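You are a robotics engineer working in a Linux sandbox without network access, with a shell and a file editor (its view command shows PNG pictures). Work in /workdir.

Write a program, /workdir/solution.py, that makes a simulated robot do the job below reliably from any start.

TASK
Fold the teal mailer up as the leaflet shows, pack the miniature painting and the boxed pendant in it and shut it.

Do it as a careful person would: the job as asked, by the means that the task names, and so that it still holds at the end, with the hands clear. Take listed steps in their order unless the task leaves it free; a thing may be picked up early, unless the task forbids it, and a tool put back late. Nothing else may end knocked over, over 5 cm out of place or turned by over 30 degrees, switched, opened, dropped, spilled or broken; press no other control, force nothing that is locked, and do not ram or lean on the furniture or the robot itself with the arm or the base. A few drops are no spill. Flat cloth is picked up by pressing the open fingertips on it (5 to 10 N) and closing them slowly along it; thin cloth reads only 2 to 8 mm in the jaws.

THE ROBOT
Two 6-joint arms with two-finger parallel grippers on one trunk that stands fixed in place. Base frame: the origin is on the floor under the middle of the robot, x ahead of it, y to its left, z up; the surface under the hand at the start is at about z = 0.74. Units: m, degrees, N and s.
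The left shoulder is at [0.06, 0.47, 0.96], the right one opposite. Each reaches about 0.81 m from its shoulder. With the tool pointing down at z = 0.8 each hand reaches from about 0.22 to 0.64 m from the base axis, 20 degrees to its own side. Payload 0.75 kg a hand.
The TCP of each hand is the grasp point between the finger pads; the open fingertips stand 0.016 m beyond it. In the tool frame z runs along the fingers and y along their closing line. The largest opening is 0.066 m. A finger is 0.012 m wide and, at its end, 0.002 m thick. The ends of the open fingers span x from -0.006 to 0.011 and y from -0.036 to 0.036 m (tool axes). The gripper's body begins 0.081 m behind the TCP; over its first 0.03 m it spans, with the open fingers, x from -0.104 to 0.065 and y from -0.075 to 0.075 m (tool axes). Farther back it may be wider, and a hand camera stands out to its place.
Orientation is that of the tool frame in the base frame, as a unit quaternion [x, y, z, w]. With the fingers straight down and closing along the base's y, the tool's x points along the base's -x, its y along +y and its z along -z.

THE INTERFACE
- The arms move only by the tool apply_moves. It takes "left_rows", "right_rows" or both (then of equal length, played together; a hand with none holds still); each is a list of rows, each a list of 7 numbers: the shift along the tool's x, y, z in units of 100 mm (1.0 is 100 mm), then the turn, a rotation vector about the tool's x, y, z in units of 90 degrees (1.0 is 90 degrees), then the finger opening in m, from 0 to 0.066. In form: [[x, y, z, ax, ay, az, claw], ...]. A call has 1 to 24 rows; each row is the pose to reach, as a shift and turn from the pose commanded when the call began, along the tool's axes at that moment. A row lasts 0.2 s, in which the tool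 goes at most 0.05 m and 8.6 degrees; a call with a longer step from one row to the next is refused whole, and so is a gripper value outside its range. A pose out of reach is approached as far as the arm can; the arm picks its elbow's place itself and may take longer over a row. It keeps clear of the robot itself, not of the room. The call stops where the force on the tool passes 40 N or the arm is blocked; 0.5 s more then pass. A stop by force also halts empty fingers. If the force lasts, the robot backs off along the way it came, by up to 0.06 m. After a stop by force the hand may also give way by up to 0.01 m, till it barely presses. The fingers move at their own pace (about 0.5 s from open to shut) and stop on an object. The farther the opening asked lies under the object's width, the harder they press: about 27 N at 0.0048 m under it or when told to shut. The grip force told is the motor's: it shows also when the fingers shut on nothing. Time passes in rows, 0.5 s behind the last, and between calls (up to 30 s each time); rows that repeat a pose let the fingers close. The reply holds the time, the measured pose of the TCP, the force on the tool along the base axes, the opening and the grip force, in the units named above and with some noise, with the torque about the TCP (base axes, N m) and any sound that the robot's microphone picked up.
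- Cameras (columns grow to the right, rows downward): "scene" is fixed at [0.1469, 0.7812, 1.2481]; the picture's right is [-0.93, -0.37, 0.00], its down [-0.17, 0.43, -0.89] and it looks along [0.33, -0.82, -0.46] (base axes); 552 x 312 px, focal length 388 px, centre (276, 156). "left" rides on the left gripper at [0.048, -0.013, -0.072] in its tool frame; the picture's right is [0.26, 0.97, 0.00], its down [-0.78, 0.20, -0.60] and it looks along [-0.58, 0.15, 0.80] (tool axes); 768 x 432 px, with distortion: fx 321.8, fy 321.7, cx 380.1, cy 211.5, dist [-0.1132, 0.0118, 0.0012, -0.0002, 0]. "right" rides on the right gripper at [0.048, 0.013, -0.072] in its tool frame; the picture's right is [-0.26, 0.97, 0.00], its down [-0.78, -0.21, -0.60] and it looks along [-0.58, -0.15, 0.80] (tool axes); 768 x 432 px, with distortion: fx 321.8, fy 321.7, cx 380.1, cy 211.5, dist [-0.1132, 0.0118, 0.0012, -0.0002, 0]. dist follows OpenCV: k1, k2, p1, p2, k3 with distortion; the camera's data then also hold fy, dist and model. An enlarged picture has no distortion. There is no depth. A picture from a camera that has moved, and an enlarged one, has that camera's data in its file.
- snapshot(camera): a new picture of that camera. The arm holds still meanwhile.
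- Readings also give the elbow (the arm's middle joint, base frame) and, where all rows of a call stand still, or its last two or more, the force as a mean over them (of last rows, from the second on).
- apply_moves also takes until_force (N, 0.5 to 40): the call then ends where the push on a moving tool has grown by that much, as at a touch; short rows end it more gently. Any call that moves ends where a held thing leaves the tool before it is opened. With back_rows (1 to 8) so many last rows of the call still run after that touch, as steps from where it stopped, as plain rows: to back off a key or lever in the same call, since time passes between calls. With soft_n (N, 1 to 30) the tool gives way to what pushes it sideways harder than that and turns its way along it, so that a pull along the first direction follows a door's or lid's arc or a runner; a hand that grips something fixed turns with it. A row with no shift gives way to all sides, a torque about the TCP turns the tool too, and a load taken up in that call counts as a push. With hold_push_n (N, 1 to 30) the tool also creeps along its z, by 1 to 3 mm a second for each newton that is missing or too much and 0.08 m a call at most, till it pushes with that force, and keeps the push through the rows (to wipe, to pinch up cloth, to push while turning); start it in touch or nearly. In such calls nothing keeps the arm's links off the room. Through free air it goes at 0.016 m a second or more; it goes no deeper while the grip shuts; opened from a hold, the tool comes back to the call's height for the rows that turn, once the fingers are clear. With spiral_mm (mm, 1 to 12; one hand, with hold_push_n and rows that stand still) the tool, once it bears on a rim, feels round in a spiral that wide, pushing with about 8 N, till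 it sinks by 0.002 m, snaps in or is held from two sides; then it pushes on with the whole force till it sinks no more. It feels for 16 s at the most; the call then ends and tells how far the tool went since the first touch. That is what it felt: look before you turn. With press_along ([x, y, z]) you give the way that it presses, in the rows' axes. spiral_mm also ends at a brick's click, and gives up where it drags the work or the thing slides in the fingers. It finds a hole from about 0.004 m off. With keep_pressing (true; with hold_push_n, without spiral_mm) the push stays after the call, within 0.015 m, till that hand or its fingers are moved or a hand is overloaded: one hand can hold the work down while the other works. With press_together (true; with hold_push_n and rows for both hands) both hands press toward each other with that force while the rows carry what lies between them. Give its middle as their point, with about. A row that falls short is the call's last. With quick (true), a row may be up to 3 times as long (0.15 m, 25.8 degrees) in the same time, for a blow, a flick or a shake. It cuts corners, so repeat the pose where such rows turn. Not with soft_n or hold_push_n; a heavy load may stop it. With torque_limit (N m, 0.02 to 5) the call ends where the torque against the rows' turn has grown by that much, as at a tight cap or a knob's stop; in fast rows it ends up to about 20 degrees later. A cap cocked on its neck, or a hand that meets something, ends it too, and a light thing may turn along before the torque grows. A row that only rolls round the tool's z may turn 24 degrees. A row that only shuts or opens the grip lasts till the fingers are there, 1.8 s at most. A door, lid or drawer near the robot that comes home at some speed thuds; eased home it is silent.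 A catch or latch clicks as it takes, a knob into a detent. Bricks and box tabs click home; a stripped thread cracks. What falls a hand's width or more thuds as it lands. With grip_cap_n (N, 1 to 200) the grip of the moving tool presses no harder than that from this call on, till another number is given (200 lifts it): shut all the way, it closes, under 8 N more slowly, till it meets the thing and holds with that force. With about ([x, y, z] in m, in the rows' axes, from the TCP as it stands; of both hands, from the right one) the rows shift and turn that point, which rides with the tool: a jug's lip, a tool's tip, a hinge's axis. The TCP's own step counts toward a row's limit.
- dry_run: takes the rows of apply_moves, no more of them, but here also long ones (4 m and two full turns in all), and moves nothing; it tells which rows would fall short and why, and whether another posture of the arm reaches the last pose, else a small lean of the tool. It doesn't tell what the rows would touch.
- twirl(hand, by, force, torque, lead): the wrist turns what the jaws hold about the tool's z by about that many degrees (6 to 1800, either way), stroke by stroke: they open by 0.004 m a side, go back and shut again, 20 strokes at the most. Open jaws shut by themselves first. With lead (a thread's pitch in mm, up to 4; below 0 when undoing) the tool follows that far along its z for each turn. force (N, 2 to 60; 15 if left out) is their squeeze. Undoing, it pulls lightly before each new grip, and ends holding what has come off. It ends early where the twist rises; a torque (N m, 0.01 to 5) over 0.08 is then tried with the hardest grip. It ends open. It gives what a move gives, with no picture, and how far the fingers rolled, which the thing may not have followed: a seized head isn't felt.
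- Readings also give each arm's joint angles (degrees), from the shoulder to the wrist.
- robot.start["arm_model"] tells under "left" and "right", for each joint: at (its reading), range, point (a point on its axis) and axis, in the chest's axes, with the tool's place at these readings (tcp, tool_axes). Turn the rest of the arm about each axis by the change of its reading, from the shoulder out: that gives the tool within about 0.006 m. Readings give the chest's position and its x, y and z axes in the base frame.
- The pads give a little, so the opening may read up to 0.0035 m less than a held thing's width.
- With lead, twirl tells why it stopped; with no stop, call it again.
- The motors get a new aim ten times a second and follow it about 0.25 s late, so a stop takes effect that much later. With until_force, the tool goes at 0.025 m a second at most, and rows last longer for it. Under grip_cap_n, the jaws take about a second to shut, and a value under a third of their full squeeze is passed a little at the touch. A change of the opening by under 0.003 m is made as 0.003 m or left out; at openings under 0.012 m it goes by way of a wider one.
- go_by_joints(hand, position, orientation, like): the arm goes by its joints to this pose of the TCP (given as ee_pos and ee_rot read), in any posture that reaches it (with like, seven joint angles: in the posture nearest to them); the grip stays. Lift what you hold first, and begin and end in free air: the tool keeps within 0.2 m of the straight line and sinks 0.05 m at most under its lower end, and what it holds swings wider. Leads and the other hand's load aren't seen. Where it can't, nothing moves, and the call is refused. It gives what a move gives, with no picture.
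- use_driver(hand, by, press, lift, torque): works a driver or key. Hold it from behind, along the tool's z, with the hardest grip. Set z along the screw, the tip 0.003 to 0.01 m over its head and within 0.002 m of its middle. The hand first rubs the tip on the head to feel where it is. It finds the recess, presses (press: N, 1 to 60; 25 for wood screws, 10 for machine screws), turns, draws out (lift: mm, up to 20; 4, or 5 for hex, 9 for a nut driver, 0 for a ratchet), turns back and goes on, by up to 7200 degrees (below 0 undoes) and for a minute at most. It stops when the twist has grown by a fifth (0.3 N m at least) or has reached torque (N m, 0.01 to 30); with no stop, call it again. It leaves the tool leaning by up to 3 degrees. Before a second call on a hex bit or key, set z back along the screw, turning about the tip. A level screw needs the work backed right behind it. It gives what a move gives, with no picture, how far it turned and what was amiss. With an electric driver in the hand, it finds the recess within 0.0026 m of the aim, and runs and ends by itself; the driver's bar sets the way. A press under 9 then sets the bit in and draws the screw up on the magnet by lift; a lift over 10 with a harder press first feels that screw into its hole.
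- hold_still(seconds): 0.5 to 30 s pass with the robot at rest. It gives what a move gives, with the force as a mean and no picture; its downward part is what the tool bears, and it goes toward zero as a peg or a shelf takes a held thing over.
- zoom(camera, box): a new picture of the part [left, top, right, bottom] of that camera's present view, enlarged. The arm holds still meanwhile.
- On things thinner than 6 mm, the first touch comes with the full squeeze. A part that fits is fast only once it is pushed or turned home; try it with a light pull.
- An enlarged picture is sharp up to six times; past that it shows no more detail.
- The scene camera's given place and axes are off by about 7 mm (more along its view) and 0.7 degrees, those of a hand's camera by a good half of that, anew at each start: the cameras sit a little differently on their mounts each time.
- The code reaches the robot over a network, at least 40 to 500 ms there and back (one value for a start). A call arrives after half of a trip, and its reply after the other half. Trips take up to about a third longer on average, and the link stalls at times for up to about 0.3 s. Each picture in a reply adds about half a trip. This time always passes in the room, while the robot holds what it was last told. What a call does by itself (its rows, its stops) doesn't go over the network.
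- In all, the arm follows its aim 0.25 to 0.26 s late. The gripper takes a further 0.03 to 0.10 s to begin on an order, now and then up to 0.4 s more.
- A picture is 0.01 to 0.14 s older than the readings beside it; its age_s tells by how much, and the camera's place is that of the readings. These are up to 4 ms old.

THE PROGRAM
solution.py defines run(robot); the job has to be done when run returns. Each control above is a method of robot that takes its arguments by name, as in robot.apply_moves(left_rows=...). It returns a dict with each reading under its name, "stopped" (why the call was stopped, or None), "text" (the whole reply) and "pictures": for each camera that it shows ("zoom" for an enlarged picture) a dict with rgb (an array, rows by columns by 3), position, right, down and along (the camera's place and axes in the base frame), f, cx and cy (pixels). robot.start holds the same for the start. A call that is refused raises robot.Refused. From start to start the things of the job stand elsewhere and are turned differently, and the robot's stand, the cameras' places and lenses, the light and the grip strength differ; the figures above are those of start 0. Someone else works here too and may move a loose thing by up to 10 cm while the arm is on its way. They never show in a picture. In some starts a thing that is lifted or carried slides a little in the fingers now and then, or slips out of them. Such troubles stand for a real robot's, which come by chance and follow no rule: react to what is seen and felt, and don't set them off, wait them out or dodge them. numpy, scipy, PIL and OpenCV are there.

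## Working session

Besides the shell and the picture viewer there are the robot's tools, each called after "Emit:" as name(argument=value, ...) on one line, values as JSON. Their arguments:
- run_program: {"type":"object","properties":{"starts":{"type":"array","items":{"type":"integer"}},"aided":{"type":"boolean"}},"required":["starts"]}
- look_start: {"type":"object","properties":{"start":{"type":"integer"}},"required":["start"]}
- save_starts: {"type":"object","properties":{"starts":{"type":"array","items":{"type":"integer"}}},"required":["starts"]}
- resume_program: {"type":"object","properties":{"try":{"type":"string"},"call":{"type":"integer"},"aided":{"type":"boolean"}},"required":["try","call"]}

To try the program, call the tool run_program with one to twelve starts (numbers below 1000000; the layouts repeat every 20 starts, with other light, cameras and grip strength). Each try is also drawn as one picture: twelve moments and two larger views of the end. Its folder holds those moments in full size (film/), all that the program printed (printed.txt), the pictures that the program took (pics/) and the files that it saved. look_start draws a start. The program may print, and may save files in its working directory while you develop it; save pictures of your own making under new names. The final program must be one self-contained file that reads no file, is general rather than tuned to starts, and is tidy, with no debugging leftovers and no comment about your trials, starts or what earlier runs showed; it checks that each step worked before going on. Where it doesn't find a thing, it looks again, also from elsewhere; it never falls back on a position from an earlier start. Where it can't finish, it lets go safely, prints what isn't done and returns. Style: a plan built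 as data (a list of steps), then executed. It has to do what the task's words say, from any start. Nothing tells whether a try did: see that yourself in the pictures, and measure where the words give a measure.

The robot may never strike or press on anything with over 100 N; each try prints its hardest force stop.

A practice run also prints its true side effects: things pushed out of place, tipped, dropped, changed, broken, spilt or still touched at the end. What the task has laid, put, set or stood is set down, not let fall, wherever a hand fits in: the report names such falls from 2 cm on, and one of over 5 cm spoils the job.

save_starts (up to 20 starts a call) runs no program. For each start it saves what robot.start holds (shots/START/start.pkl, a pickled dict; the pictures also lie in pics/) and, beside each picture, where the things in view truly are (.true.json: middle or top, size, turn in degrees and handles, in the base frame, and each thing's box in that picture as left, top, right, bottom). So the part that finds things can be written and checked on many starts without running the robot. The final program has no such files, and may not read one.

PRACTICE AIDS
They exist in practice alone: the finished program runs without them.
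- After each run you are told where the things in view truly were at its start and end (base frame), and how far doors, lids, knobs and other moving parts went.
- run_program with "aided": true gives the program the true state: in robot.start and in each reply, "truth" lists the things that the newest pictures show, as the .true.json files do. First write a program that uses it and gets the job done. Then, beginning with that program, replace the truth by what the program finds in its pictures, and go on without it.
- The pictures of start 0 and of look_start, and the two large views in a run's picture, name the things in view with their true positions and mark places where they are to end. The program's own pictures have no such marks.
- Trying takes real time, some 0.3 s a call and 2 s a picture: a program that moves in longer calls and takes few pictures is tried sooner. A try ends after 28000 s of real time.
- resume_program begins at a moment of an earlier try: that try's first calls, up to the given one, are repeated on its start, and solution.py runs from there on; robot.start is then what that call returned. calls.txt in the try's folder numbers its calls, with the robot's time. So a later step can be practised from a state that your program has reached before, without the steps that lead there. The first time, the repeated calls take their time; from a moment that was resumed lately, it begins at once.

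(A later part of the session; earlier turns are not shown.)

```bash
cd /workdir && ls
```

```text
dev
pics
runs
shots
solution.py
start0
state.pkl
tmp
```

```bash
cd /workdir && cat dev/core.py
```

```text
import numpy as np
from scipy.spatial.transform import Rotation as Rot

TABLE = 0.74
SIDE = {'left': -1, 'right': 1}
HAND_OF = {-1: 'left', 1: 'right'}
UPPER, FORE, WRIST, KINK = 0.30585, 0.3, 0.19973, np.radians(11.226)
TIP = np.array([0.0025, 0, 0.016])
STIFFNESS = np.array([70, 280, 350, 50, 100, 20.0])
OPEN = 0.066


class Trouble(Exception):
    """A step cannot go on as planned."""


def turn(axis, deg):
    axis = np.array(axis, float)
    return Rot.from_rotvec(axis / np.linalg.norm(axis) * np.radians(deg)).as_matrix()


def rot_z(a):
    c, s = np.cos(a), np.sin(a)
    return np.array([[c, -s, 0], [s, c, 0], [0, 0, 1.0]])


def rot_y(a):
    c, s = np.cos(a), np.sin(a)
    return np.array([[c, 0, s], [0, 1.0, 0], [-s, 0, c]])


def yawed(deg):
    return rot_z(np.radians(deg))


def heading(deg):
    return yawed(deg)[:, 0]


def cos(deg):
    return np.cos(np.radians(deg))


def sin(deg):
    return np.sin(np.radians(deg))


def shoulder(side):
    return np.array([0.06, -0.47 * side, 0.96])


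def chain(side, q):
    """TCP place and axes, and a point and direction for each joint's axis."""
    s, A = shoulder(side), rot_z(q[0])
    elbow = s + A @ rot_y(q[1] + KINK)[:, 2] * UPPER
    B = A @ rot_y(q[1] + q[2])
    wrist = elbow + B[:, 2] * FORE
    C = B @ rot_z(q[3])
    R = C @ rot_y(q[4]) @ rot_z(q[5])
    return (wrist + R[:, 2] * WRIST, R, np.array([s, s, elbow, wrist, wrist, wrist]),
            np.array([A[:, 2], A[:, 1], A[:, 1], B[:, 2], C[:, 1], R[:, 2]]))


def forward(side, q):
    return chain(side, q)[:2]


def inverse(side, p, R):
    w = p - R[:, 2] * WRIST - shoulder(side)
    c = (w @ w - UPPER ** 2 - FORE ** 2) / (2 * UPPER * FORE)
    if c > 0.995:
        raise Trouble(f'the {HAND_OF[side]} hand cannot reach {p.round(3)}')
    bend = np.arccos(c)
    q0 = np.arctan2(w[1], w[0])
    q1 = np.arctan2(np.hypot(w[0], w[1]), w[2]) - np.arctan2(FORE * np.sin(bend), UPPER + FORE * c) - KINK
    M = (rot_z(q0) @ rot_y(q1 + bend + KINK)).T @ R
    return np.array([q0, q1, bend + KINK, np.arctan2(M[1, 2], M[0, 2]),
                     np.arccos(np.clip(M[2, 2], -1, 1)), np.arctan2(M[2, 1], -M[2, 0])])


def friction_lag(q, way):
    """How far each joint trails its command, by the way (-1 to 1) it last moved."""
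    load = 0.7 * np.sin(q[1] + KINK) + 0.3 * np.sin(q[1] + q[2])
    rising = np.array([.2, np.interp(load, [.4, .65, .8, .9], [.45, .3, .12, -.25]),
                       np.interp(load, [.4, .65, .85], [.4, .5, 1]), .25, .25, .3])
    falling = np.array([-.2, np.interp(load, [.37, .62, .71, .85], [-.52, -1.05, -1.4, -2]),
                        np.interp(load, [.4, .65, .8, .9], [-.5, -.35, -.15, .15]), -.25, -.3, -.3])
    return np.radians((rising + falling) / 2 + (rising - falling) / 2 * way)


class Hand:
    """One soft arm. Goals are true fingertip poses; commands allow for joint offsets, friction and load."""

    def __init__(self, side):
        self.side, self.name = side, HAND_OF[side]
        self.offsets = np.zeros(6)
        self.way = np.zeros(6)
        self.finger = 0         # the fingertip that goals refer to: -1 or 1 along tool y, 0 for their middle
        self.squeeze = 0.0      # how far the asked opening lies under the expected one
        self.gap = OPEN

    def read(self, reply):
        R = Rot.from_quat(reply[self.name + '_ee_rot']).as_matrix()
        self.q = inverse(self.side, np.array(reply[self.name + '_ee_pos']), R)
        self.felt = np.array(reply[self.name + '_force'])
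        self.opening = reply[self.name + '_finger_gap']
        self.grip = reply[self.name + '_grasp_force']

    def restart(self, command=None):
        """Take the measured pose as the goal."""
        self.goal = self.pose()
        self.push = np.zeros(3)
        self.command = self.q + friction_lag(self.q, self.way) if command is None else command

    def pose(self):
        return forward(self.side, self.q + self.offsets)

    def lever(self, gap=None):
        return TIP + [0, self.finger * (self.gap if gap is None else gap) / 2, 0]

    def tip(self):
        p, R = self.pose()
        return p + R @ self.lever()

    def aim(self):
        p, R = self.goal
        return p + R @ self.lever()

    def jacobian(self, q):
        p, R, points, axes = chain(self.side, q)
        return np.cross(axes, p + R @ self.lever() - points)

    def missing_push(self):
        """The further force that would bring the fingertip to its goal."""
        J = self.jacobian(self.q)
        return np.linalg.solve(J.T @ (J / STIFFNESS[:, None]), self.aim() - self.tip())

    def path(self, stops, speed=0.03, spin=6, rest=0):
        """Rows (tip, axes, gap, push) through stops given alike; None keeps a value, but drops a push."""
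        last, rows = (self.aim(), self.goal[1], self.gap, self.push), []
        for stop in stops:
            p0, R0, gap0, push0 = last
            p, R, gap, push = (list(stop) + [None] * 3)[:4]
            last = p, R, gap, push = (p0 if p is None else np.array(p, float), R0 if R is None else R,
                                      gap0 if gap is None else gap, np.zeros(3) if push is None else np.array(push, float))
            rotation = Rot.from_matrix(R0.T @ R).as_rotvec()
            n = max(1, int(np.ceil(max(np.linalg.norm(p - p0) / speed, np.degrees(np.linalg.norm(rotation)) / spin,
                                       np.linalg.norm((push - push0) * [1, 1, .25]) / 1.3))))
            rows += [(p0 + (p - p0) * t, R0 @ Rot.from_rotvec(rotation * t).as_matrix(), gap0 + (gap - gap0) * t,
                      push0 + (push - push0) * t) for t in np.arange(1, n + 1) / n]
        return rows + rows[-1:] * rest

    def swing(self, p=None, R=None, gap=None):
        """Like path, through free air, turning the way that the joints allow."""
        p0 = self.aim()
        p, R, gap = p0 if p is None else p, self.goal[1] if R is None else R, self.gap if gap is None else gap
        qa, qb = inverse(self.side, *self.goal), inverse(self.side, p - R @ self.lever(gap), R)
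        n = 1 + int(max(np.degrees(np.abs(qb - qa)[[0, 3, 4, 5]]).max() / 6, np.linalg.norm(p - p0) / 0.03))
        return self.path([(p0 + (p - p0) * t, forward(self.side, qa + (qb - qa) * t)[1], self.gap + (gap - self.gap) * t)
                          for t in np.arange(1, n + 1) / n], 0.035, 7)

    def states(self, rows):
        out, way = [], self.way
        before = inverse(self.side, *self.goal) - self.offsets
        for p, R, gap, push in rows:
            goal = (p - R @ self.lever(gap), R)
            q = inverse(self.side, *goal) - self.offsets
            way, before = np.clip(way + np.degrees(q - before) / 0.15, -1, 1), q
            out.append((q + friction_lag(q, way) + self.jacobian(q) @ push / STIFFNESS, gap, way, goal, push))
        return out

    def rows(self, states):
        origin, axes = forward(self.side, self.command)
        out = []
        for command, gap, *_ in states:
            p, R = forward(self.side, command)
            out.append([*map(float, axes.T @ (p - origin) * 10),
                        *map(float, Rot.from_matrix(axes.T @ R).as_rotvec() / (np.pi / 2)),
                        float(np.clip(gap - self.squeeze, 0, OPEN))])
        return out


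class Arms:
    """Plays fingertip paths on one hand or both."""

    def __init__(self, robot):
        self.robot = robot
        self.hands = {side: Hand(side) for side in HAND_OF}
        self.take(robot.start if 'left_ee_pos' in robot.start else robot.hold_still(seconds=0.5))
        for hand in self.hands.values():
            hand.restart(hand.q)

    def take(self, reply):
        self.reply = reply
        for hand in self.hands.values():
            hand.read(reply)

    def play(self, paths, **options):
        n = max(map(len, paths.values()))
        states = {hand: hand.states(rows + rows[-1:] * (n - len(rows))) for hand, rows in paths.items()}
        for i in range(0, n, 24):
            reply = self.robot.apply_moves(**{hand.name + '_rows': hand.rows(s[i:i + 24]) for hand, s in states.items()},
                                           **options)
            self.take(reply)
            for hand, s in states.items():
                hand.command, hand.gap, hand.way, hand.goal, hand.push = s[i:i + 24][-1]
            if reply['stopped'] or 'out of reach' in reply['text']:
                for hand in self.hands.values():
                    if hand in states or f'({hand.name} hand)' in str(reply['stopped']):
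                        hand.restart(hand.q)
                raise Trouble(str(reply['stopped'] or 'a pose was out of reach'))

    def go(self, hand, *stops, speed=0.03, spin=6, rest=0, **options):
        self.play({hand: hand.path(stops, speed, spin, rest)}, **options)

    def fly(self, *moves):
        """Each move is (hand, tip, axes, gap), through free air; what the hand trails by is then allowed for."""
        self.play({hand: hand.swing(*target) for hand, *target in moves})
        for hand, *_ in moves:
            hand.command = hand.command + 0.7 * (hand.q + friction_lag(hand.q, hand.way) - hand.command)
```

```bash
cd /workdir && cat dev/aid.py && cat dev/s1.py
```

```text
import pickle, os
np.set_printoptions(suppress=True, precision=4, linewidth=200)
DQ6={'left':np.radians([1.27,0.25,-0.45,-2.35,1.64,1.58]),'right':np.radians([1.89,0.75,-0.62,-4.5,-0.49,0.68])}
LOCAL=__name__=='sol'
class Box:
    def __init__(s): s.centre=np.array([.35,0,TABLE]); s.yaw=-90; s.angle={}
    def at(s,*p): return s.centre+yawed(s.yaw)@np.array(p if len(p)==3 else p[0],float)/1000
    def along(s,*v): return yawed(s.yaw)@np.array(v if len(v)==3 else v[0],float)
    def local(s,p): return yawed(s.yaw).T@(p-s.centre)*1000
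    def tool(s,az,back=0,aside=0,cam=1):
        """closing line along az; body leans `back` toward az and `aside` toward az+90; small camera toward az+90*cam"""
        x=np.array([0,cam,0.]); z=np.array([0,0,-1.])
        return yawed(s.yaw+az)@turn([0,1,0],back)@turn([1,0,0],-aside)@np.c_[x,np.cross(z,x),z]
    def lean(s,az,by,cam): return yawed(s.yaw)@turn(heading(az+90),by)@yawed(cam)@np.diag([1,-1,-1.])
class Job(Arms):
    def __init__(s,robot):
        s.log=[]; s.calls=-1; s.box=Box(); s.truth={}; super().__init__(robot); s.holder=None; s.done=0
        for h in s.hands.values(): h.offsets=DQ6[h.name]; h.restart(h.q)
        if s.reply['clock']>1 and not LOCAL:
            S=pickle.load(open('/workdir/state.pkl','rb')); [s.hands[k].__dict__.update(v) for k,v in S['hands'].items()]; s.box.__dict__.update(S['box']); s.holder=s.hands.get(S['holder']); s.done=S['done']; s.calls=S['calls']-1; s.truth=S['truth']; s.take(s.reply)
        s.see()
    def take(s,r):
        super().take(r); s.calls+=1; s.truth.update({t['name'].replace('teal mailer ',''):t for t in r.get('truth',[])})
        extra=[x for x in r['text'].split('\n') if x and not x.startswith(('left_','right_','chest','clock','stops so far')) and 'joints allow' not in x]
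        if extra: print('NOTE',extra)
        s.log.append({k:v for k,v in r.items() if k!='pictures'})
    def mark(s,done):
        s.done=done; pickle.dump(dict(hands={k:h.__dict__ for k,h in s.hands.items()},box=s.box.__dict__,holder=s.holder and s.holder.side,done=done,calls=s.calls,truth=s.truth),open(f'state{done}.pkl','wb')); pickle.dump(s.log,open('log.pkl','wb')); print(f'== step {done} done, call {s.calls}, t {s.reply["clock"]:.0f}',s.angles())
    def see(s):
        m=s.truth['teal mailer']; s.box.centre=np.array([*m['centre'][:2],TABLE]); s.box.yaw=m['yaw']; s.box.angle={n:t['now'] for n,t in s.truth.items() if 'now' in t}
    def now(s,n): return s.truth[n]['now']
    def angles(s):
        T=s.truth; m=T['teal mailer']
        return f"{np.round(m['centre'],3)} y{m.get('yaw'):.0f} t{m.get('tilt')} "+' '.join(f"{''.join(w[0] for w in n.split())}={t['now']:.0f}" for n,t in sorted(T.items()) if 'now' in t and abs(t['now'])>1.5)
    def rep(s,h,tag=''):
        B=s.box; print('  ',tag,'aim',B.local(h.aim()).round(),'err',(B.local(h.tip())-B.local(h.aim())).round(1),'g',round(h.opening*1000),'push',(yawed(B.yaw).T@h.push).round(1),'felt',(yawed(B.yaw).T@h.felt).round(),s.angles())
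    def chk(s,t,d=0):
        if LOCAL:
            s.robot.report(t)
            if d: s.robot.draw(t)
    def pic(s,cam='scene',box=None):
        s.calls+=1
        r=s.robot.zoom(camera=cam,box=box) if box else s.robot.snapshot(camera=cam); s.truth.update({t['name'].replace('teal mailer ',''):t for t in r.get('truth',[])})
def rim(hinge, axis, point, deg):
    return hinge + turn(axis, deg) @ (np.array(point, float) - hinge)

class Work(Job):
    def press(self, hand, x, y, R, force=22, high=60):
        B = self.box; hand.finger = 0
        self.fly((hand, B.at(x, y, high), R, 0.0))
        self.fly((hand, B.at(x, y, 12)))
        self.go(hand, (B.at(x, y, 3),), speed=0.005)
        self.go(hand, (None, None, None, [0, 0, -force]), rest=1)
        self.holder = hand
    def unpress(self, rise=0.07):
        hand = self.holder; self.holder = None
        self.go(hand, (None,), (hand.aim() - hand.goal[1][:, 2] * rise,))
    def braced(self, hand, *stops, share=0.7, **k):
        rows = hand.path(stops, **k); H = self.holder
        if H is None: return self.play({hand: rows})
        self.play({hand: rows, H: [(H.aim(), H.goal[1], H.gap, np.r_[-share * r[3][:2], H.push[2]]) for r in rows]})
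    def catch(self, hand, edge, az, R, push):
        B = self.box; out = heading(az); edge = np.array([*edge, 0.]); hand.finger = int(np.sign(R[:, 1] @ B.along(out)))
        self.fly((hand, B.at(edge + 7 * out + [0, 0, 40]), R, OPEN))
        self.fly((hand, B.at(edge + 7 * out + [0, 0, 6])))
        self.go(hand, (B.at(edge + 7 * out + [0, 0, -1]),), speed=0.003)
        self.braced(hand, (B.at(edge + [0, 0, -1]), None, None, B.along(push) * min(1, 5 / np.linalg.norm(push))), (None, None, None, B.along(push) + [0, 0, -4]))
    def drag(self, x, y, yaw):
        B = self.box; L, R = self.hands[-1], self.hands[1]
        for k in range(2):
            self.see(); c0, y0 = B.centre.copy(), B.yaw
            if np.hypot(x - c0[0], y - c0[1]) < 0.006 and abs(yaw - y0) < 2.5: break
            spots = {h: np.array([118. * h.side, 0, 3]) for h in (L, R)}
            T = {h: yawed(-90 - y0) @ B.tool(90 - 90 * h.side, 20, 0, -h.side) for h in spots}
            for z in (60, 12): self.fly(*[(h, B.at(p + [0, 0, z]), T[h], 0.0) for h, p in spots.items()])
            self.play({h: h.path([(B.at(p),), (None, None, None, [0, 0, -12])], 0.005, rest=1) for h, p in spots.items()})
            def at(p, t): return c0 + (np.array([x, y, TABLE]) - c0) * t + yawed(y0 + (yaw - y0) * t) @ p / 1000
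            def ff(p, t): d = at(p, t) - at(p, t - .01); return d / np.linalg.norm(d) * 5.3 + [0, 0, -12]
            self.play({h: h.path([(at(p, t), None, None, ff(p, t)) for t in np.linspace(0, 1, 6)] + [(None, None, None, [0, 0, -12])], 0.012) for h, p in spots.items()})
            for h in spots: self.rep(h, 'drag')
            self.play({h: h.path([(None,), (h.aim() + [0, 0, .06],)]) for h in spots}); self.chk('drag')
        self.see()
    def sweep(self, hand, stop, angles, name, gain=0.6):
        extra = np.zeros(3); out = ''
        for a in angles:
            p, R, gap, push = stop(a)
            self.braced(hand, (p, R, gap, push + extra), speed=0.006)
            m = hand.missing_push(); extra = np.clip(extra + gain * m, -10, 10)
            out += f" | {a:.0f}>{self.now(name):.0f} {(yawed(self.box.yaw).T@(hand.push-m))[1:].round(1)} e{(self.box.local(hand.tip())-self.box.local(hand.aim()))[1:].round()}"
        print(out)
    def front1(self):
        B = self.box; L, R = self.hands[-1], self.hands[1]; hinge, axis = np.array([0, -51.4, 1.5]), [-1, 0, 0]
        self.fly((R, B.at(120, -40, 120), B.tool(270, 0, 0, -1), OPEN))
        self.press(L, -6, 22, B.lean(131, 36, 5)); self.rep(L, 'hold'); self.chk('hold'); self.see()
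        way = heading(100)
        self.catch(R, (32, -110.3), 270, B.tool(270, 4, 0, -1), 13 * way); self.rep(R, 'caught'); self.chk('catch', 1)
        for a in (8, 16, 22, 28):
            self.braced(R, (B.at(rim(hinge, axis, [32, -110.3, -1], a)), None, None, B.along(way) * np.interp(a, [20, 40], [13, 10])), speed=0.004); self.rep(R, a)
        self.braced(R, (B.at(rim(hinge, axis, [32, -110.3, -1], 20)),), (B.at(32, -120, 12),), speed=0.005); self.chk('pass 1')
    def front2(self):
        B = self.box; L, R = self.hands[-1], self.hands[1]; hinge, axis = np.array([0, -51.4, 1.5]), [-1, 0, 0]
        self.see(); a0 = B.angle['front wall']
        if a0 < 6: raise Trouble('no set')
        self.go(R, (B.at(32, -118, 3),), speed=0.005)
        edge = lambda a: rim(hinge, axis, [32, -110.3, 0], a)
        over = edge(a0)[2] - 3
        def stop(a):
            p = edge(a) - [0, 0, over] if a < 90 else rim(hinge, axis, [32, -51.4 - 57 + over, 0], a)
            h = np.interp(a, [a0, a0 + 10, 45, 60, 90, 150], [2, 6, 6, 5, 4.5, 2])
            return B.at(p), B.tool(270, np.interp(a, [60, 90], [4, 0]), np.interp(a, [45, 100], [0, 20]), -1), np.interp(a, [80, 110], [OPEN, .03]), B.along(0, h, 0)
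        for a in np.arange(a0, 56, 10): self.braced(R, stop(a), speed=0.005); self.rep(R, round(a))
        self.sweep(R, stop, list(range(65, 140, 10)) + [140, 145], 'front wall'); self.rep(R, 'top'); self.chk('top', 1)
        self.braced(R, *[stop(a)[:3] for a in (130, 110, 90, 75)], speed=0.01); self.go(R, (R.aim() + B.along(0, -.01, .05),)); self.chk('back')
PLAN = [('drag', 0.355, 0.0, -90), ('front1',), ('front2',)]
def run(robot):
    w = Work(robot)
    try:
        for i, (name, *args) in enumerate(PLAN):
            if i >= w.done: getattr(w, name)(*args); w.mark(i + 1)
    except Trouble as e: print('TROUBLE', e); w.mark(99)
```

```bash
cd /workdir && cat dev/geo.py && cat tmp/g2.py && cat dev/vis.py && ls runs | tail -20 && ls start0/pics
```

```text
"""static clearance checks with my own mock"""
import sys; sys.path.insert(0,'/workdir/dev'); import sim, mujoco, numpy as np
exec(open('/workdir/dev/core.py').read()); exec(open('/workdir/dev/aid.py').read())
def rim(hinge, axis, point, deg): return hinge + turn(axis, deg) @ (np.array(point, float) - hinge)
class Geo:
    def __init__(s,x=.355,y=0,yaw=-90):
        s.r=sim.Robot(pose=(x,y,yaw),items=((.37,.45,-90),(.37,-.45,-90))); s.B=Box(); s.B.centre=np.array([x,y,TABLE]); s.B.yaw=yaw; s.bad={}
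        n=s.r.names; s.pairs=np.array([(i,j) for i,j in s.r.pairs]); s.fp=np.array([(i,j) for i,a in enumerate(n) if 'finger' in a for j,b in enumerate(n) if b in sim.PAN])
    def angles(s,**k):
        s.r.d.qpos[s.r.qa]=0
        for key,a in k.items():
            for n,i in zip(sim.PAN,s.r.qa):
                ab=''.join(w[0] for w in n.split())
                if ab==key or (n.startswith(('left','right')) and ab[1:]==key and key not in('fw','bw','l','tf')): s.r.d.qpos[i]=np.radians(a)
    def hand(s,side,p,R,gap=0,finger=0):
        h=HAND_OF[side]; p=s.B.at(p)-R@(TIP+[0,finger*gap/2,0]); w=np.linalg.norm(p-R[:,2]*WRIST-shoulder(side))
        q=sim.ik(h,p,R); s.r.d.qpos[s.r.ji[h]]=q; D=np.degrees(q)
        for k in(1,-1): s.r.d.joint(f'{h}f{k}').qpos=gap/2
        s.bad[h]={h[0]+' reach':(.597-w)*1000,h[0]+' q5':175-abs(D[5]),h[0]+' q3':175-abs(D[3]),h[0]+' q4':D[4]-10,h[0]+' q4+':125-D[4]}; return D
    def away(s,side): s.hand(side,[330*side,0,250],s.B.tool(0,0,0,1)); s.bad[HAND_OF[side]]={}
    def clear(s,skip=(),far=.03):
        m,d=s.r.m,s.r.d; mujoco.mj_kinematics(m,d); out={}; n=s.r.names
        for P in(s.pairs,s.fp):
            k=np.linalg.norm(d.geom_xpos[P[:,0]]-d.geom_xpos[P[:,1]],axis=1)<m.geom_rbound[P[:,0]]+m.geom_rbound[P[:,1]]+far
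            for i,j in P[k]:
                name=n[i]+'|'+n[j]
                if any(all(w in name for w in sk.split('&')) for sk in skip): continue
                x=mujoco.mj_geomDistance(m,d,i,j,far,None)
                if x<far: out[name]=x*1000-(20 if 'stand' in name else 0)
        for b in s.bad.values(): out.update(b)
        return out
    def worst(s,c,n=4): return [f'{k} {v:.0f}' for k,v in sorted(c.items(),key=lambda e:e[1])[:n]]
def merge(cs):
    o={}
    for c in cs:
        for k,v in c.items(): o[k]=min(o.get(k,99),v)
    return o
def search(f,lo,hi,n=600,x0=None,seed=0):
    rg=np.random.default_rng(seed); lo,hi=np.array(lo,float),np.array(hi,float)
    def sc(x): v=np.clip(np.array(list(f(x).values())+[30.]),-60,30); return -5*np.log(np.exp(-v/5).sum())
    X=[lo+(hi-lo)*rg.random(len(lo)) for _ in range(n//2)]+([np.array(x0,float)] if x0 is not None else []); S=[sc(x) for x in X]; res=[]
    for i in np.argsort(S)[::-1][:3]:
        x,b=X[i],S[i]
        for k in range(n//4):
            y=np.clip(x+(hi-lo)*rg.normal(size=len(lo))*.1*(1-k/(n//4))**2*(rg.random(len(lo))<.6),lo,hi); v=sc(y)
            if v>b: x,b=y,v
        res.append((b,x))
    for b,x in sorted(res,key=lambda e:-e[0]): print(round(b,1),x.round(),Geo.worst(None,f(x),6))
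def leaning(B,az,lean,xaz):
    a=np.radians(az); return yawed(B.yaw)@turn([-np.sin(a),np.cos(a),0],lean)@yawed(xaz)@np.diag([1,-1,-1.])
import sys; sys.path.insert(0,'dev'); from geo import *
G=Geo(); B=G.B; G.away(1)
def f(x):
    cs=[]; G.hand(-1,[x[0],x[1],3],leaning(B,x[2],x[3],x[4]))
    for k in(dict(fw=83,bw=90),dict(fw=90,bw=83,lfe=86,lbe=86),dict(fw=88,bw=88,lfe=90,lbe=90,low=90,lwt=90,liw=90)):
        G.angles(**k); cs.append(G.clear())
    c=merge(cs); m,d=G.r.m,G.r.d
    return c
print('base holder'); search(f,[-40,-25,150,15,0],[0,10,250,45,360],600)
def f2(x):
    cs=[]; G.hand(-1,[x[0],x[1],3],leaning(B,x[2],x[3],x[4]))
    for a in(60,90,110,125,146):
        G.angles(fw=83,bw=a,l=4); cs.append(G.clear(['finger&left outer','finger&left wall top','finger&left inner']))
    return merge(cs)
print('side holder'); search(f2,[-142,-35,150,15,0],[-120,0,250,45,360],600)
H=np.array([0,51.6,1.5])
def f3(x):
    cs=[]; G.away(-1)
    for a in(0,25,50):
        G.angles(fw=83,bw=a); R=B.tool(x[0],4,-x[1],x[2]>0 and 1 or -1); G.hand(1,rim(H,[1,0,0],[92,198.6,0],a),R,.066,int(np.sign(R[:,1]@B.along(0,1,0)))); cs.append(G.clear(['right finger&right lid wing']))
    return merge(cs)
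print('back lifter'); search(f3,[69,0,-1],[71,25,1],200)
import numpy as np, cv2, json, pickle, glob
from PIL import Image
from scipy.spatial.transform import Rotation as Rot
np.set_printoptions(suppress=True, precision=4, linewidth=200)
def loadpic(f):
    p=json.load(open(f.replace('.png','.json'))); p['rgb']=np.array(Image.open(f).convert('RGB'))
    for k in('position','right','down','along'): p[k]=np.array(p[k])
    return p
def camR(p):
    R=np.array([p['right'],p['down'],p['along']]).T
    u,_,v=np.linalg.svd(R); return u@v
def proj_c(p,X):
    x=X[...,0]/X[...,2]; y=X[...,1]/X[...,2]
    if 'dist' in p:
        k1,k2,p1,p2,k3=p['dist']; r2=np.minimum(x*x+y*y,3.5); d=1+k1*r2+k2*r2*r2+k3*r2**3
        x,y=x*d+2*p1*x*y+p2*(r2+2*x*x), y*d+p1*(r2+2*y*y)+2*p2*x*y
    return np.stack([p['f']*x+p['cx']-0.5,p.get('fy',p['f'])*y+p['cy']-0.5],-1)
def proj(p,X,R=None,t=None):
    R=camR(p) if R is None else R; t=p['position'] if t is None else t
    return proj_c(p,(X-t)@R)
def rz(d): return Rot.from_euler('z',d,degrees=True).as_matrix()
def rect(p,c,yaw,R=None,t=None,s=2,box=(-230,-130,230,280),z=0.0):
    xs=np.arange(box[0],box[2],1/s)/1000; ys=np.arange(box[3],box[1],-1/s)/1000
    G=np.stack([*np.meshgrid(xs,ys),np.full((len(ys),len(xs)),z)],-1)@rz(yaw).T+c
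    uv=proj(p,G,R,t).astype(np.float32)
    return cv2.remap(p['rgb'],uv[...,0],uv[...,1],cv2.INTER_CUBIC)
from scipy.optimize import least_squares
from scipy.ndimage import map_coordinates, gaussian_filter, gaussian_filter1d
HALF=[[(13,-110.3),(82,-110.3)],[(88,-108.3),(106.5,-107),(133,-93),(133,-59)],[(135,-52.7),(147,-52.7)],[(151,-48.6),(210.5,-46),(210.5,-12)],[(210.5,12),(210.5,46),(151,48.6)],[(147,52.7),(135,52.7)],
      [(133,59),(133,93),(106.5,107),(100,107.4)],[(100,121),(110,131),(120,144),(127.7,154.5),(127.7,185.5),(81,202.5)],[(73.5,214),(73.5,238),(70,251),(63,259),(52,263),(0,263)]]
def outline(half=None,step=4.0):
    P=[];N=[]
    for ch in (half or HALF):
        for a,b in zip(ch[:-1],ch[1:]):
            a=np.array(a,float);b=np.array(b,float);L=np.linalg.norm(b-a);d=(b-a)/L;n=max(1,int(L/step))
            for k in range(n):
                q=a+(b-a)*(k+.5)/n
                for s in(1,-1): P.append([s*q[0],q[1],0]);N.append([s*d[1],-d[0],0])
    return np.array(P)/1000,np.array(N)
def teal(rgb):
    f=rgb.astype(np.float32); return gaussian_filter(f[...,1]-f[...,0],0.6), gaussian_filter(f.sum(2)/3,0.6)
def fitcam(p,c,yaw,R=None,t=None,half=None,verbose=False):
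    P,N=outline(half); P=P@rz(yaw).T+c; N=N@rz(yaw).T
    R=camR(p) if R is None else R; t=p['position'].copy() if t is None else t
    R0,t0=R.copy(),t.copy()
    T,L=teal(p['rgb']); H,W=T.shape; lev=np.percentile(T,97)
    for rad in (30,20,12,6,4,3,3):
        uv=proj(p,P,R,t); d=proj(p,P+N*0.001,R,t)-uv
        tg=proj(p,P+np.cross(N,[0,0,1])*0.001,R,t)-uv; tg/=np.linalg.norm(tg,axis=1)[:,None]
        n=np.stack([tg[:,1],-tg[:,0]],1); n*=np.sign((n*d).sum(1))[:,None]
        s=np.arange(-rad-7,rad+7.01,0.5); Q=uv[:,None]+n[:,None]*s[None,:,None]
        pr=map_coordinates(T,[Q[...,1],Q[...,0]],order=1,mode='nearest'); lu=map_coordinates(L,[Q[...,1],Q[...,0]],order=1,mode='nearest')
        g=-np.gradient(pr,axis=1)*2
        out=np.roll(pr,-13,1); outl=np.roll(lu,-13,1); ins=np.roll(pr,5,1)
        g=g*(out<0)*(outl>70)*(ins>0.4*lev)*(np.abs(s)<=rad)
        k=g.argmax(1); i=np.arange(len(P)); k=np.clip(k,1,len(s)-2)
        a,b,c_=g[i,k-1],g[i,k],g[i,k+1]; off=s[k]+0.5*np.clip(0.5*(a-c_)/(a-2*b+c_-1e-9),-.5,.5)
        e=uv+n*off[:,None]
        ok=(b>0.12*lev)&(e[:,0]>3)&(e[:,0]<W-4)&(e[:,1]>3)&(e[:,1]<H-4)&(((P-t)@R)[:,2]>0.03)&(np.hypot(*(((P-t)@R)[:,:2]/((P-t)@R)[:,2:]).T)<1.8)
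        def res(x):
            Rn=Rot.from_rotvec(x[:3]).as_matrix()@R0; tn=t0+x[3:]
            return np.r_[((proj(p,P[ok],Rn,tn)-e[ok])*n[ok]).sum(1),x[:3]/0.05*rad/6,x[3:]/0.02*rad/6]
        x=least_squares(res,np.r_[Rot.from_matrix(R@R0.T).as_rotvec(),t-t0],loss='cauchy',f_scale=rad/5).x
        R=Rot.from_rotvec(x[:3]).as_matrix()@R0; t=t0+x[3:]
    r=res(x)[:-6]
    fitcam.last=(ok,e,n)
    return R,t,ok.sum(),np.median(np.abs(r))
013_start6
014_start6
015_start6
016_start6
017_start6
018_start6
019_start6
020_start6
021_start6
022_start6
023_start6
024_start6
025_start6
026_start6
027_start6
028_start6
029_start6
030_start6
031_start6
032_start6
000_left.json
000_left.png
000_right.json
000_right.png
000_scene.json
000_scene.png
```

View /workdir/start0/pics/000_scene.png

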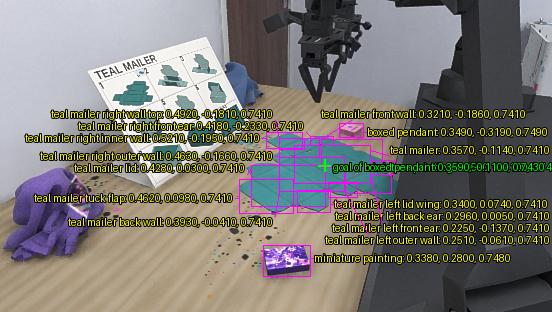

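```bash
cd /workdir && ls pics tmp | head -150; ls runs/031_start6 runs/031_start6/*/ ; cat shots/6/pics/*scene*.true.json | head -80
```

```text
pics:

tmp:
a.png
b.png
fits.pkl
fits2.pkl
g1.py
g2.py
id_left.pkl
k1.py
k2.py
k3.py
lag.py
lag2.py
lag3.py
lay.py
loc
m_scene0.png
m_scene1.png
mont.py
mont2.py
ori.py
r1.py
r2.py
r3.py
s.png
sl.py
st.py
st2.py
st3.py
top.py
runs/031_start6:
calls.txt
film
film.png
log.pkl
pics
printed.txt
solution.py
state1.pkl
state2.pkl
state3.pkl

runs/031_start6/film/:
00_0s.png
01_5s.png
02_11s.png
03_18s.png
04_24s.png
05_30s.png
06_40s.png
07_47s.png
08_53s.png
09_58s.png
10_63s.png
11_68s.png

runs/031_start6/pics/:
000_left.json
000_left.png
000_right.json
000_right.png
000_scene.json
000_scene.png
{"time_s": 0.0, "things": [{"name": "teal mailer", "centre": [0.35, -0.008, 0.741], "size": [0.176, 0.103, 0.003], "yaw": -108.0, "tilt": 0, "foot_top_z": [0.74, 0.743], "box": [245, 193, 319, 224]}, {"name": "miniature painting", "centre": [0.365, 0.304, 0.748], "size": [0.051, 0.076, 0.017], "yaw": -84.0, "tilt": 0, "foot_top_z": [0.74, 0.757], "box": [237, 260, 292, 287]}, {"name": "teal mailer inside", "top": [0.354, -0.009, 0.743], "size": [0.132, 0.076], "yaw": -108.0}, {"name": "boxed pendant", "centre": [0.338, -0.267, 0.749], "size": [0.052, 0.052, 0.018], "yaw": -91.0, "tilt": 0, "foot_top_z": [0.74, 0.758], "box": [284, 169, 304, 180]}, {"name": "teal mailer right wall top", "centre": [0.303, -0.152, 0.741], "moves": "turns", "axis": [-0.95, 0.31, 0.0], "pivot": [0.304, -0.148, 0.741], "now": -0.0, "shut_open": [90.0, 0.0], "box": [288, 186, 326, 192]}, {"name": "teal mailer right outer wall", "centre": [0.314, -0.12, 0.741], "moves": "turns", "axis": [-0.95, 0.31, 0.0], "pivot": [0.323, -0.092, 0.741], "now": -0.0, "shut_open":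 [90.0, 0.0], "box": [278, 187, 327, 199]}, {"name": "teal mailer right inner wall", "centre": [0.293, -0.182, 0.741], "handles": [[0.287, -0.202, 0.741]], "moves": "turns", "axis": [-0.95, 0.31, 0.0], "pivot": [0.302, -0.155, 0.741], "now": -0.0, "shut_open": [90.0, 0.0], "box": [290, 181, 331, 191]}, {"name": "teal mailer right back ear", "centre": [0.392, -0.135, 0.741], "handles": [[0.384, -0.15, 0.741]], "moves": "turns", "axis": [-0.95, 0.31, 0.0], "pivot": [0.402, -0.114, 0.741], "now": 0.0, "shut_open": [90.0, 0.0], "box": [256, 186, 282, 194]}, {"name": "teal mailer right front ear", "centre": [0.241, -0.085, 0.741], "handles": [[0.24, -0.103, 0.741]], "moves": "turns", "axis": [-0.95, 0.31, 0.0], "pivot": [0.246, -0.063, 0.741], "now": -0.0, "shut_open": [90.0, 0.0], "box": [321, 194, 345, 202]}, {"name": "teal mailer right lid wing", "centre": [0.472, -0.152, 0.741], "handles": [[0.476, -0.175, 0.741]], "moves": "turns", "axis": [-0.95, 0.31, 0.0], "pivot": [0.477, -0.131, 0.741], "now": 0.0, "shut_open": [90.0, 0.0], "box": [221, 183, 253, 191]}, {"name": "teal mailer back wall", "centre": [0.428, -0.034, 0.741], "moves": "turns", "axis": [-0.31, -0.95, 0.0], "pivot": [0.399, -0.024, 0.741], "now": -0.0, "shut_open": [90.0, 0.0], "box": [220, 191, 276, 217]}, {"name": "teal mailer left front ear", "centre": [0.308, 0.119, 0.741], "handles": [[0.317, 0.134, 0.741]], "moves": "turns", "axis": [0.95, -0.31, 0.0], "pivot": [0.299, 0.098, 0.741], "now": -0.0, "shut_open": [90.0, 0.0], "box": [288, 224, 322, 237]}, {"name": "teal mailer front wall", "centre": [0.274, 0.017, 0.741], "moves": "turns", "axis": [0.31, 0.95, 0.0], "pivot": [0.302, 0.008, 0.741], "now": 0.0, "shut_open": [90.0, 0.0], "box": [293, 199, 344, 230]}, {"name": "teal mailer left wall top", "centre":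 [0.398, 0.135, 0.741], "moves": "turns", "axis": [0.95, -0.31, 0.0], "pivot": [0.396, 0.132, 0.741], "now": -0.0, "shut_open": [90.0, 0.0], "box": [232, 227, 281, 238]}, {"name": "teal mailer left inner wall", "centre": [0.408, 0.165, 0.741], "handles": [[0.414, 0.186, 0.741]], "moves": "turns", "axis": [0.95, -0.31, 0.0], "pivot": [0.399, 0.138, 0.741], "now": -0.0, "shut_open": [90.0, 0.0], "box": [217, 228, 279, 250]}, {"name": "teal mailer left outer wall", "centre": [0.387, 0.104, 0.741], "moves": "turns", "axis": [0.95, -0.31, 0.0], "pivot": [0.378, 0.076, 0.741], "now": -0.0, "shut_open": [90.0, 0.0], "box": [230, 217, 293, 237]}]}
```

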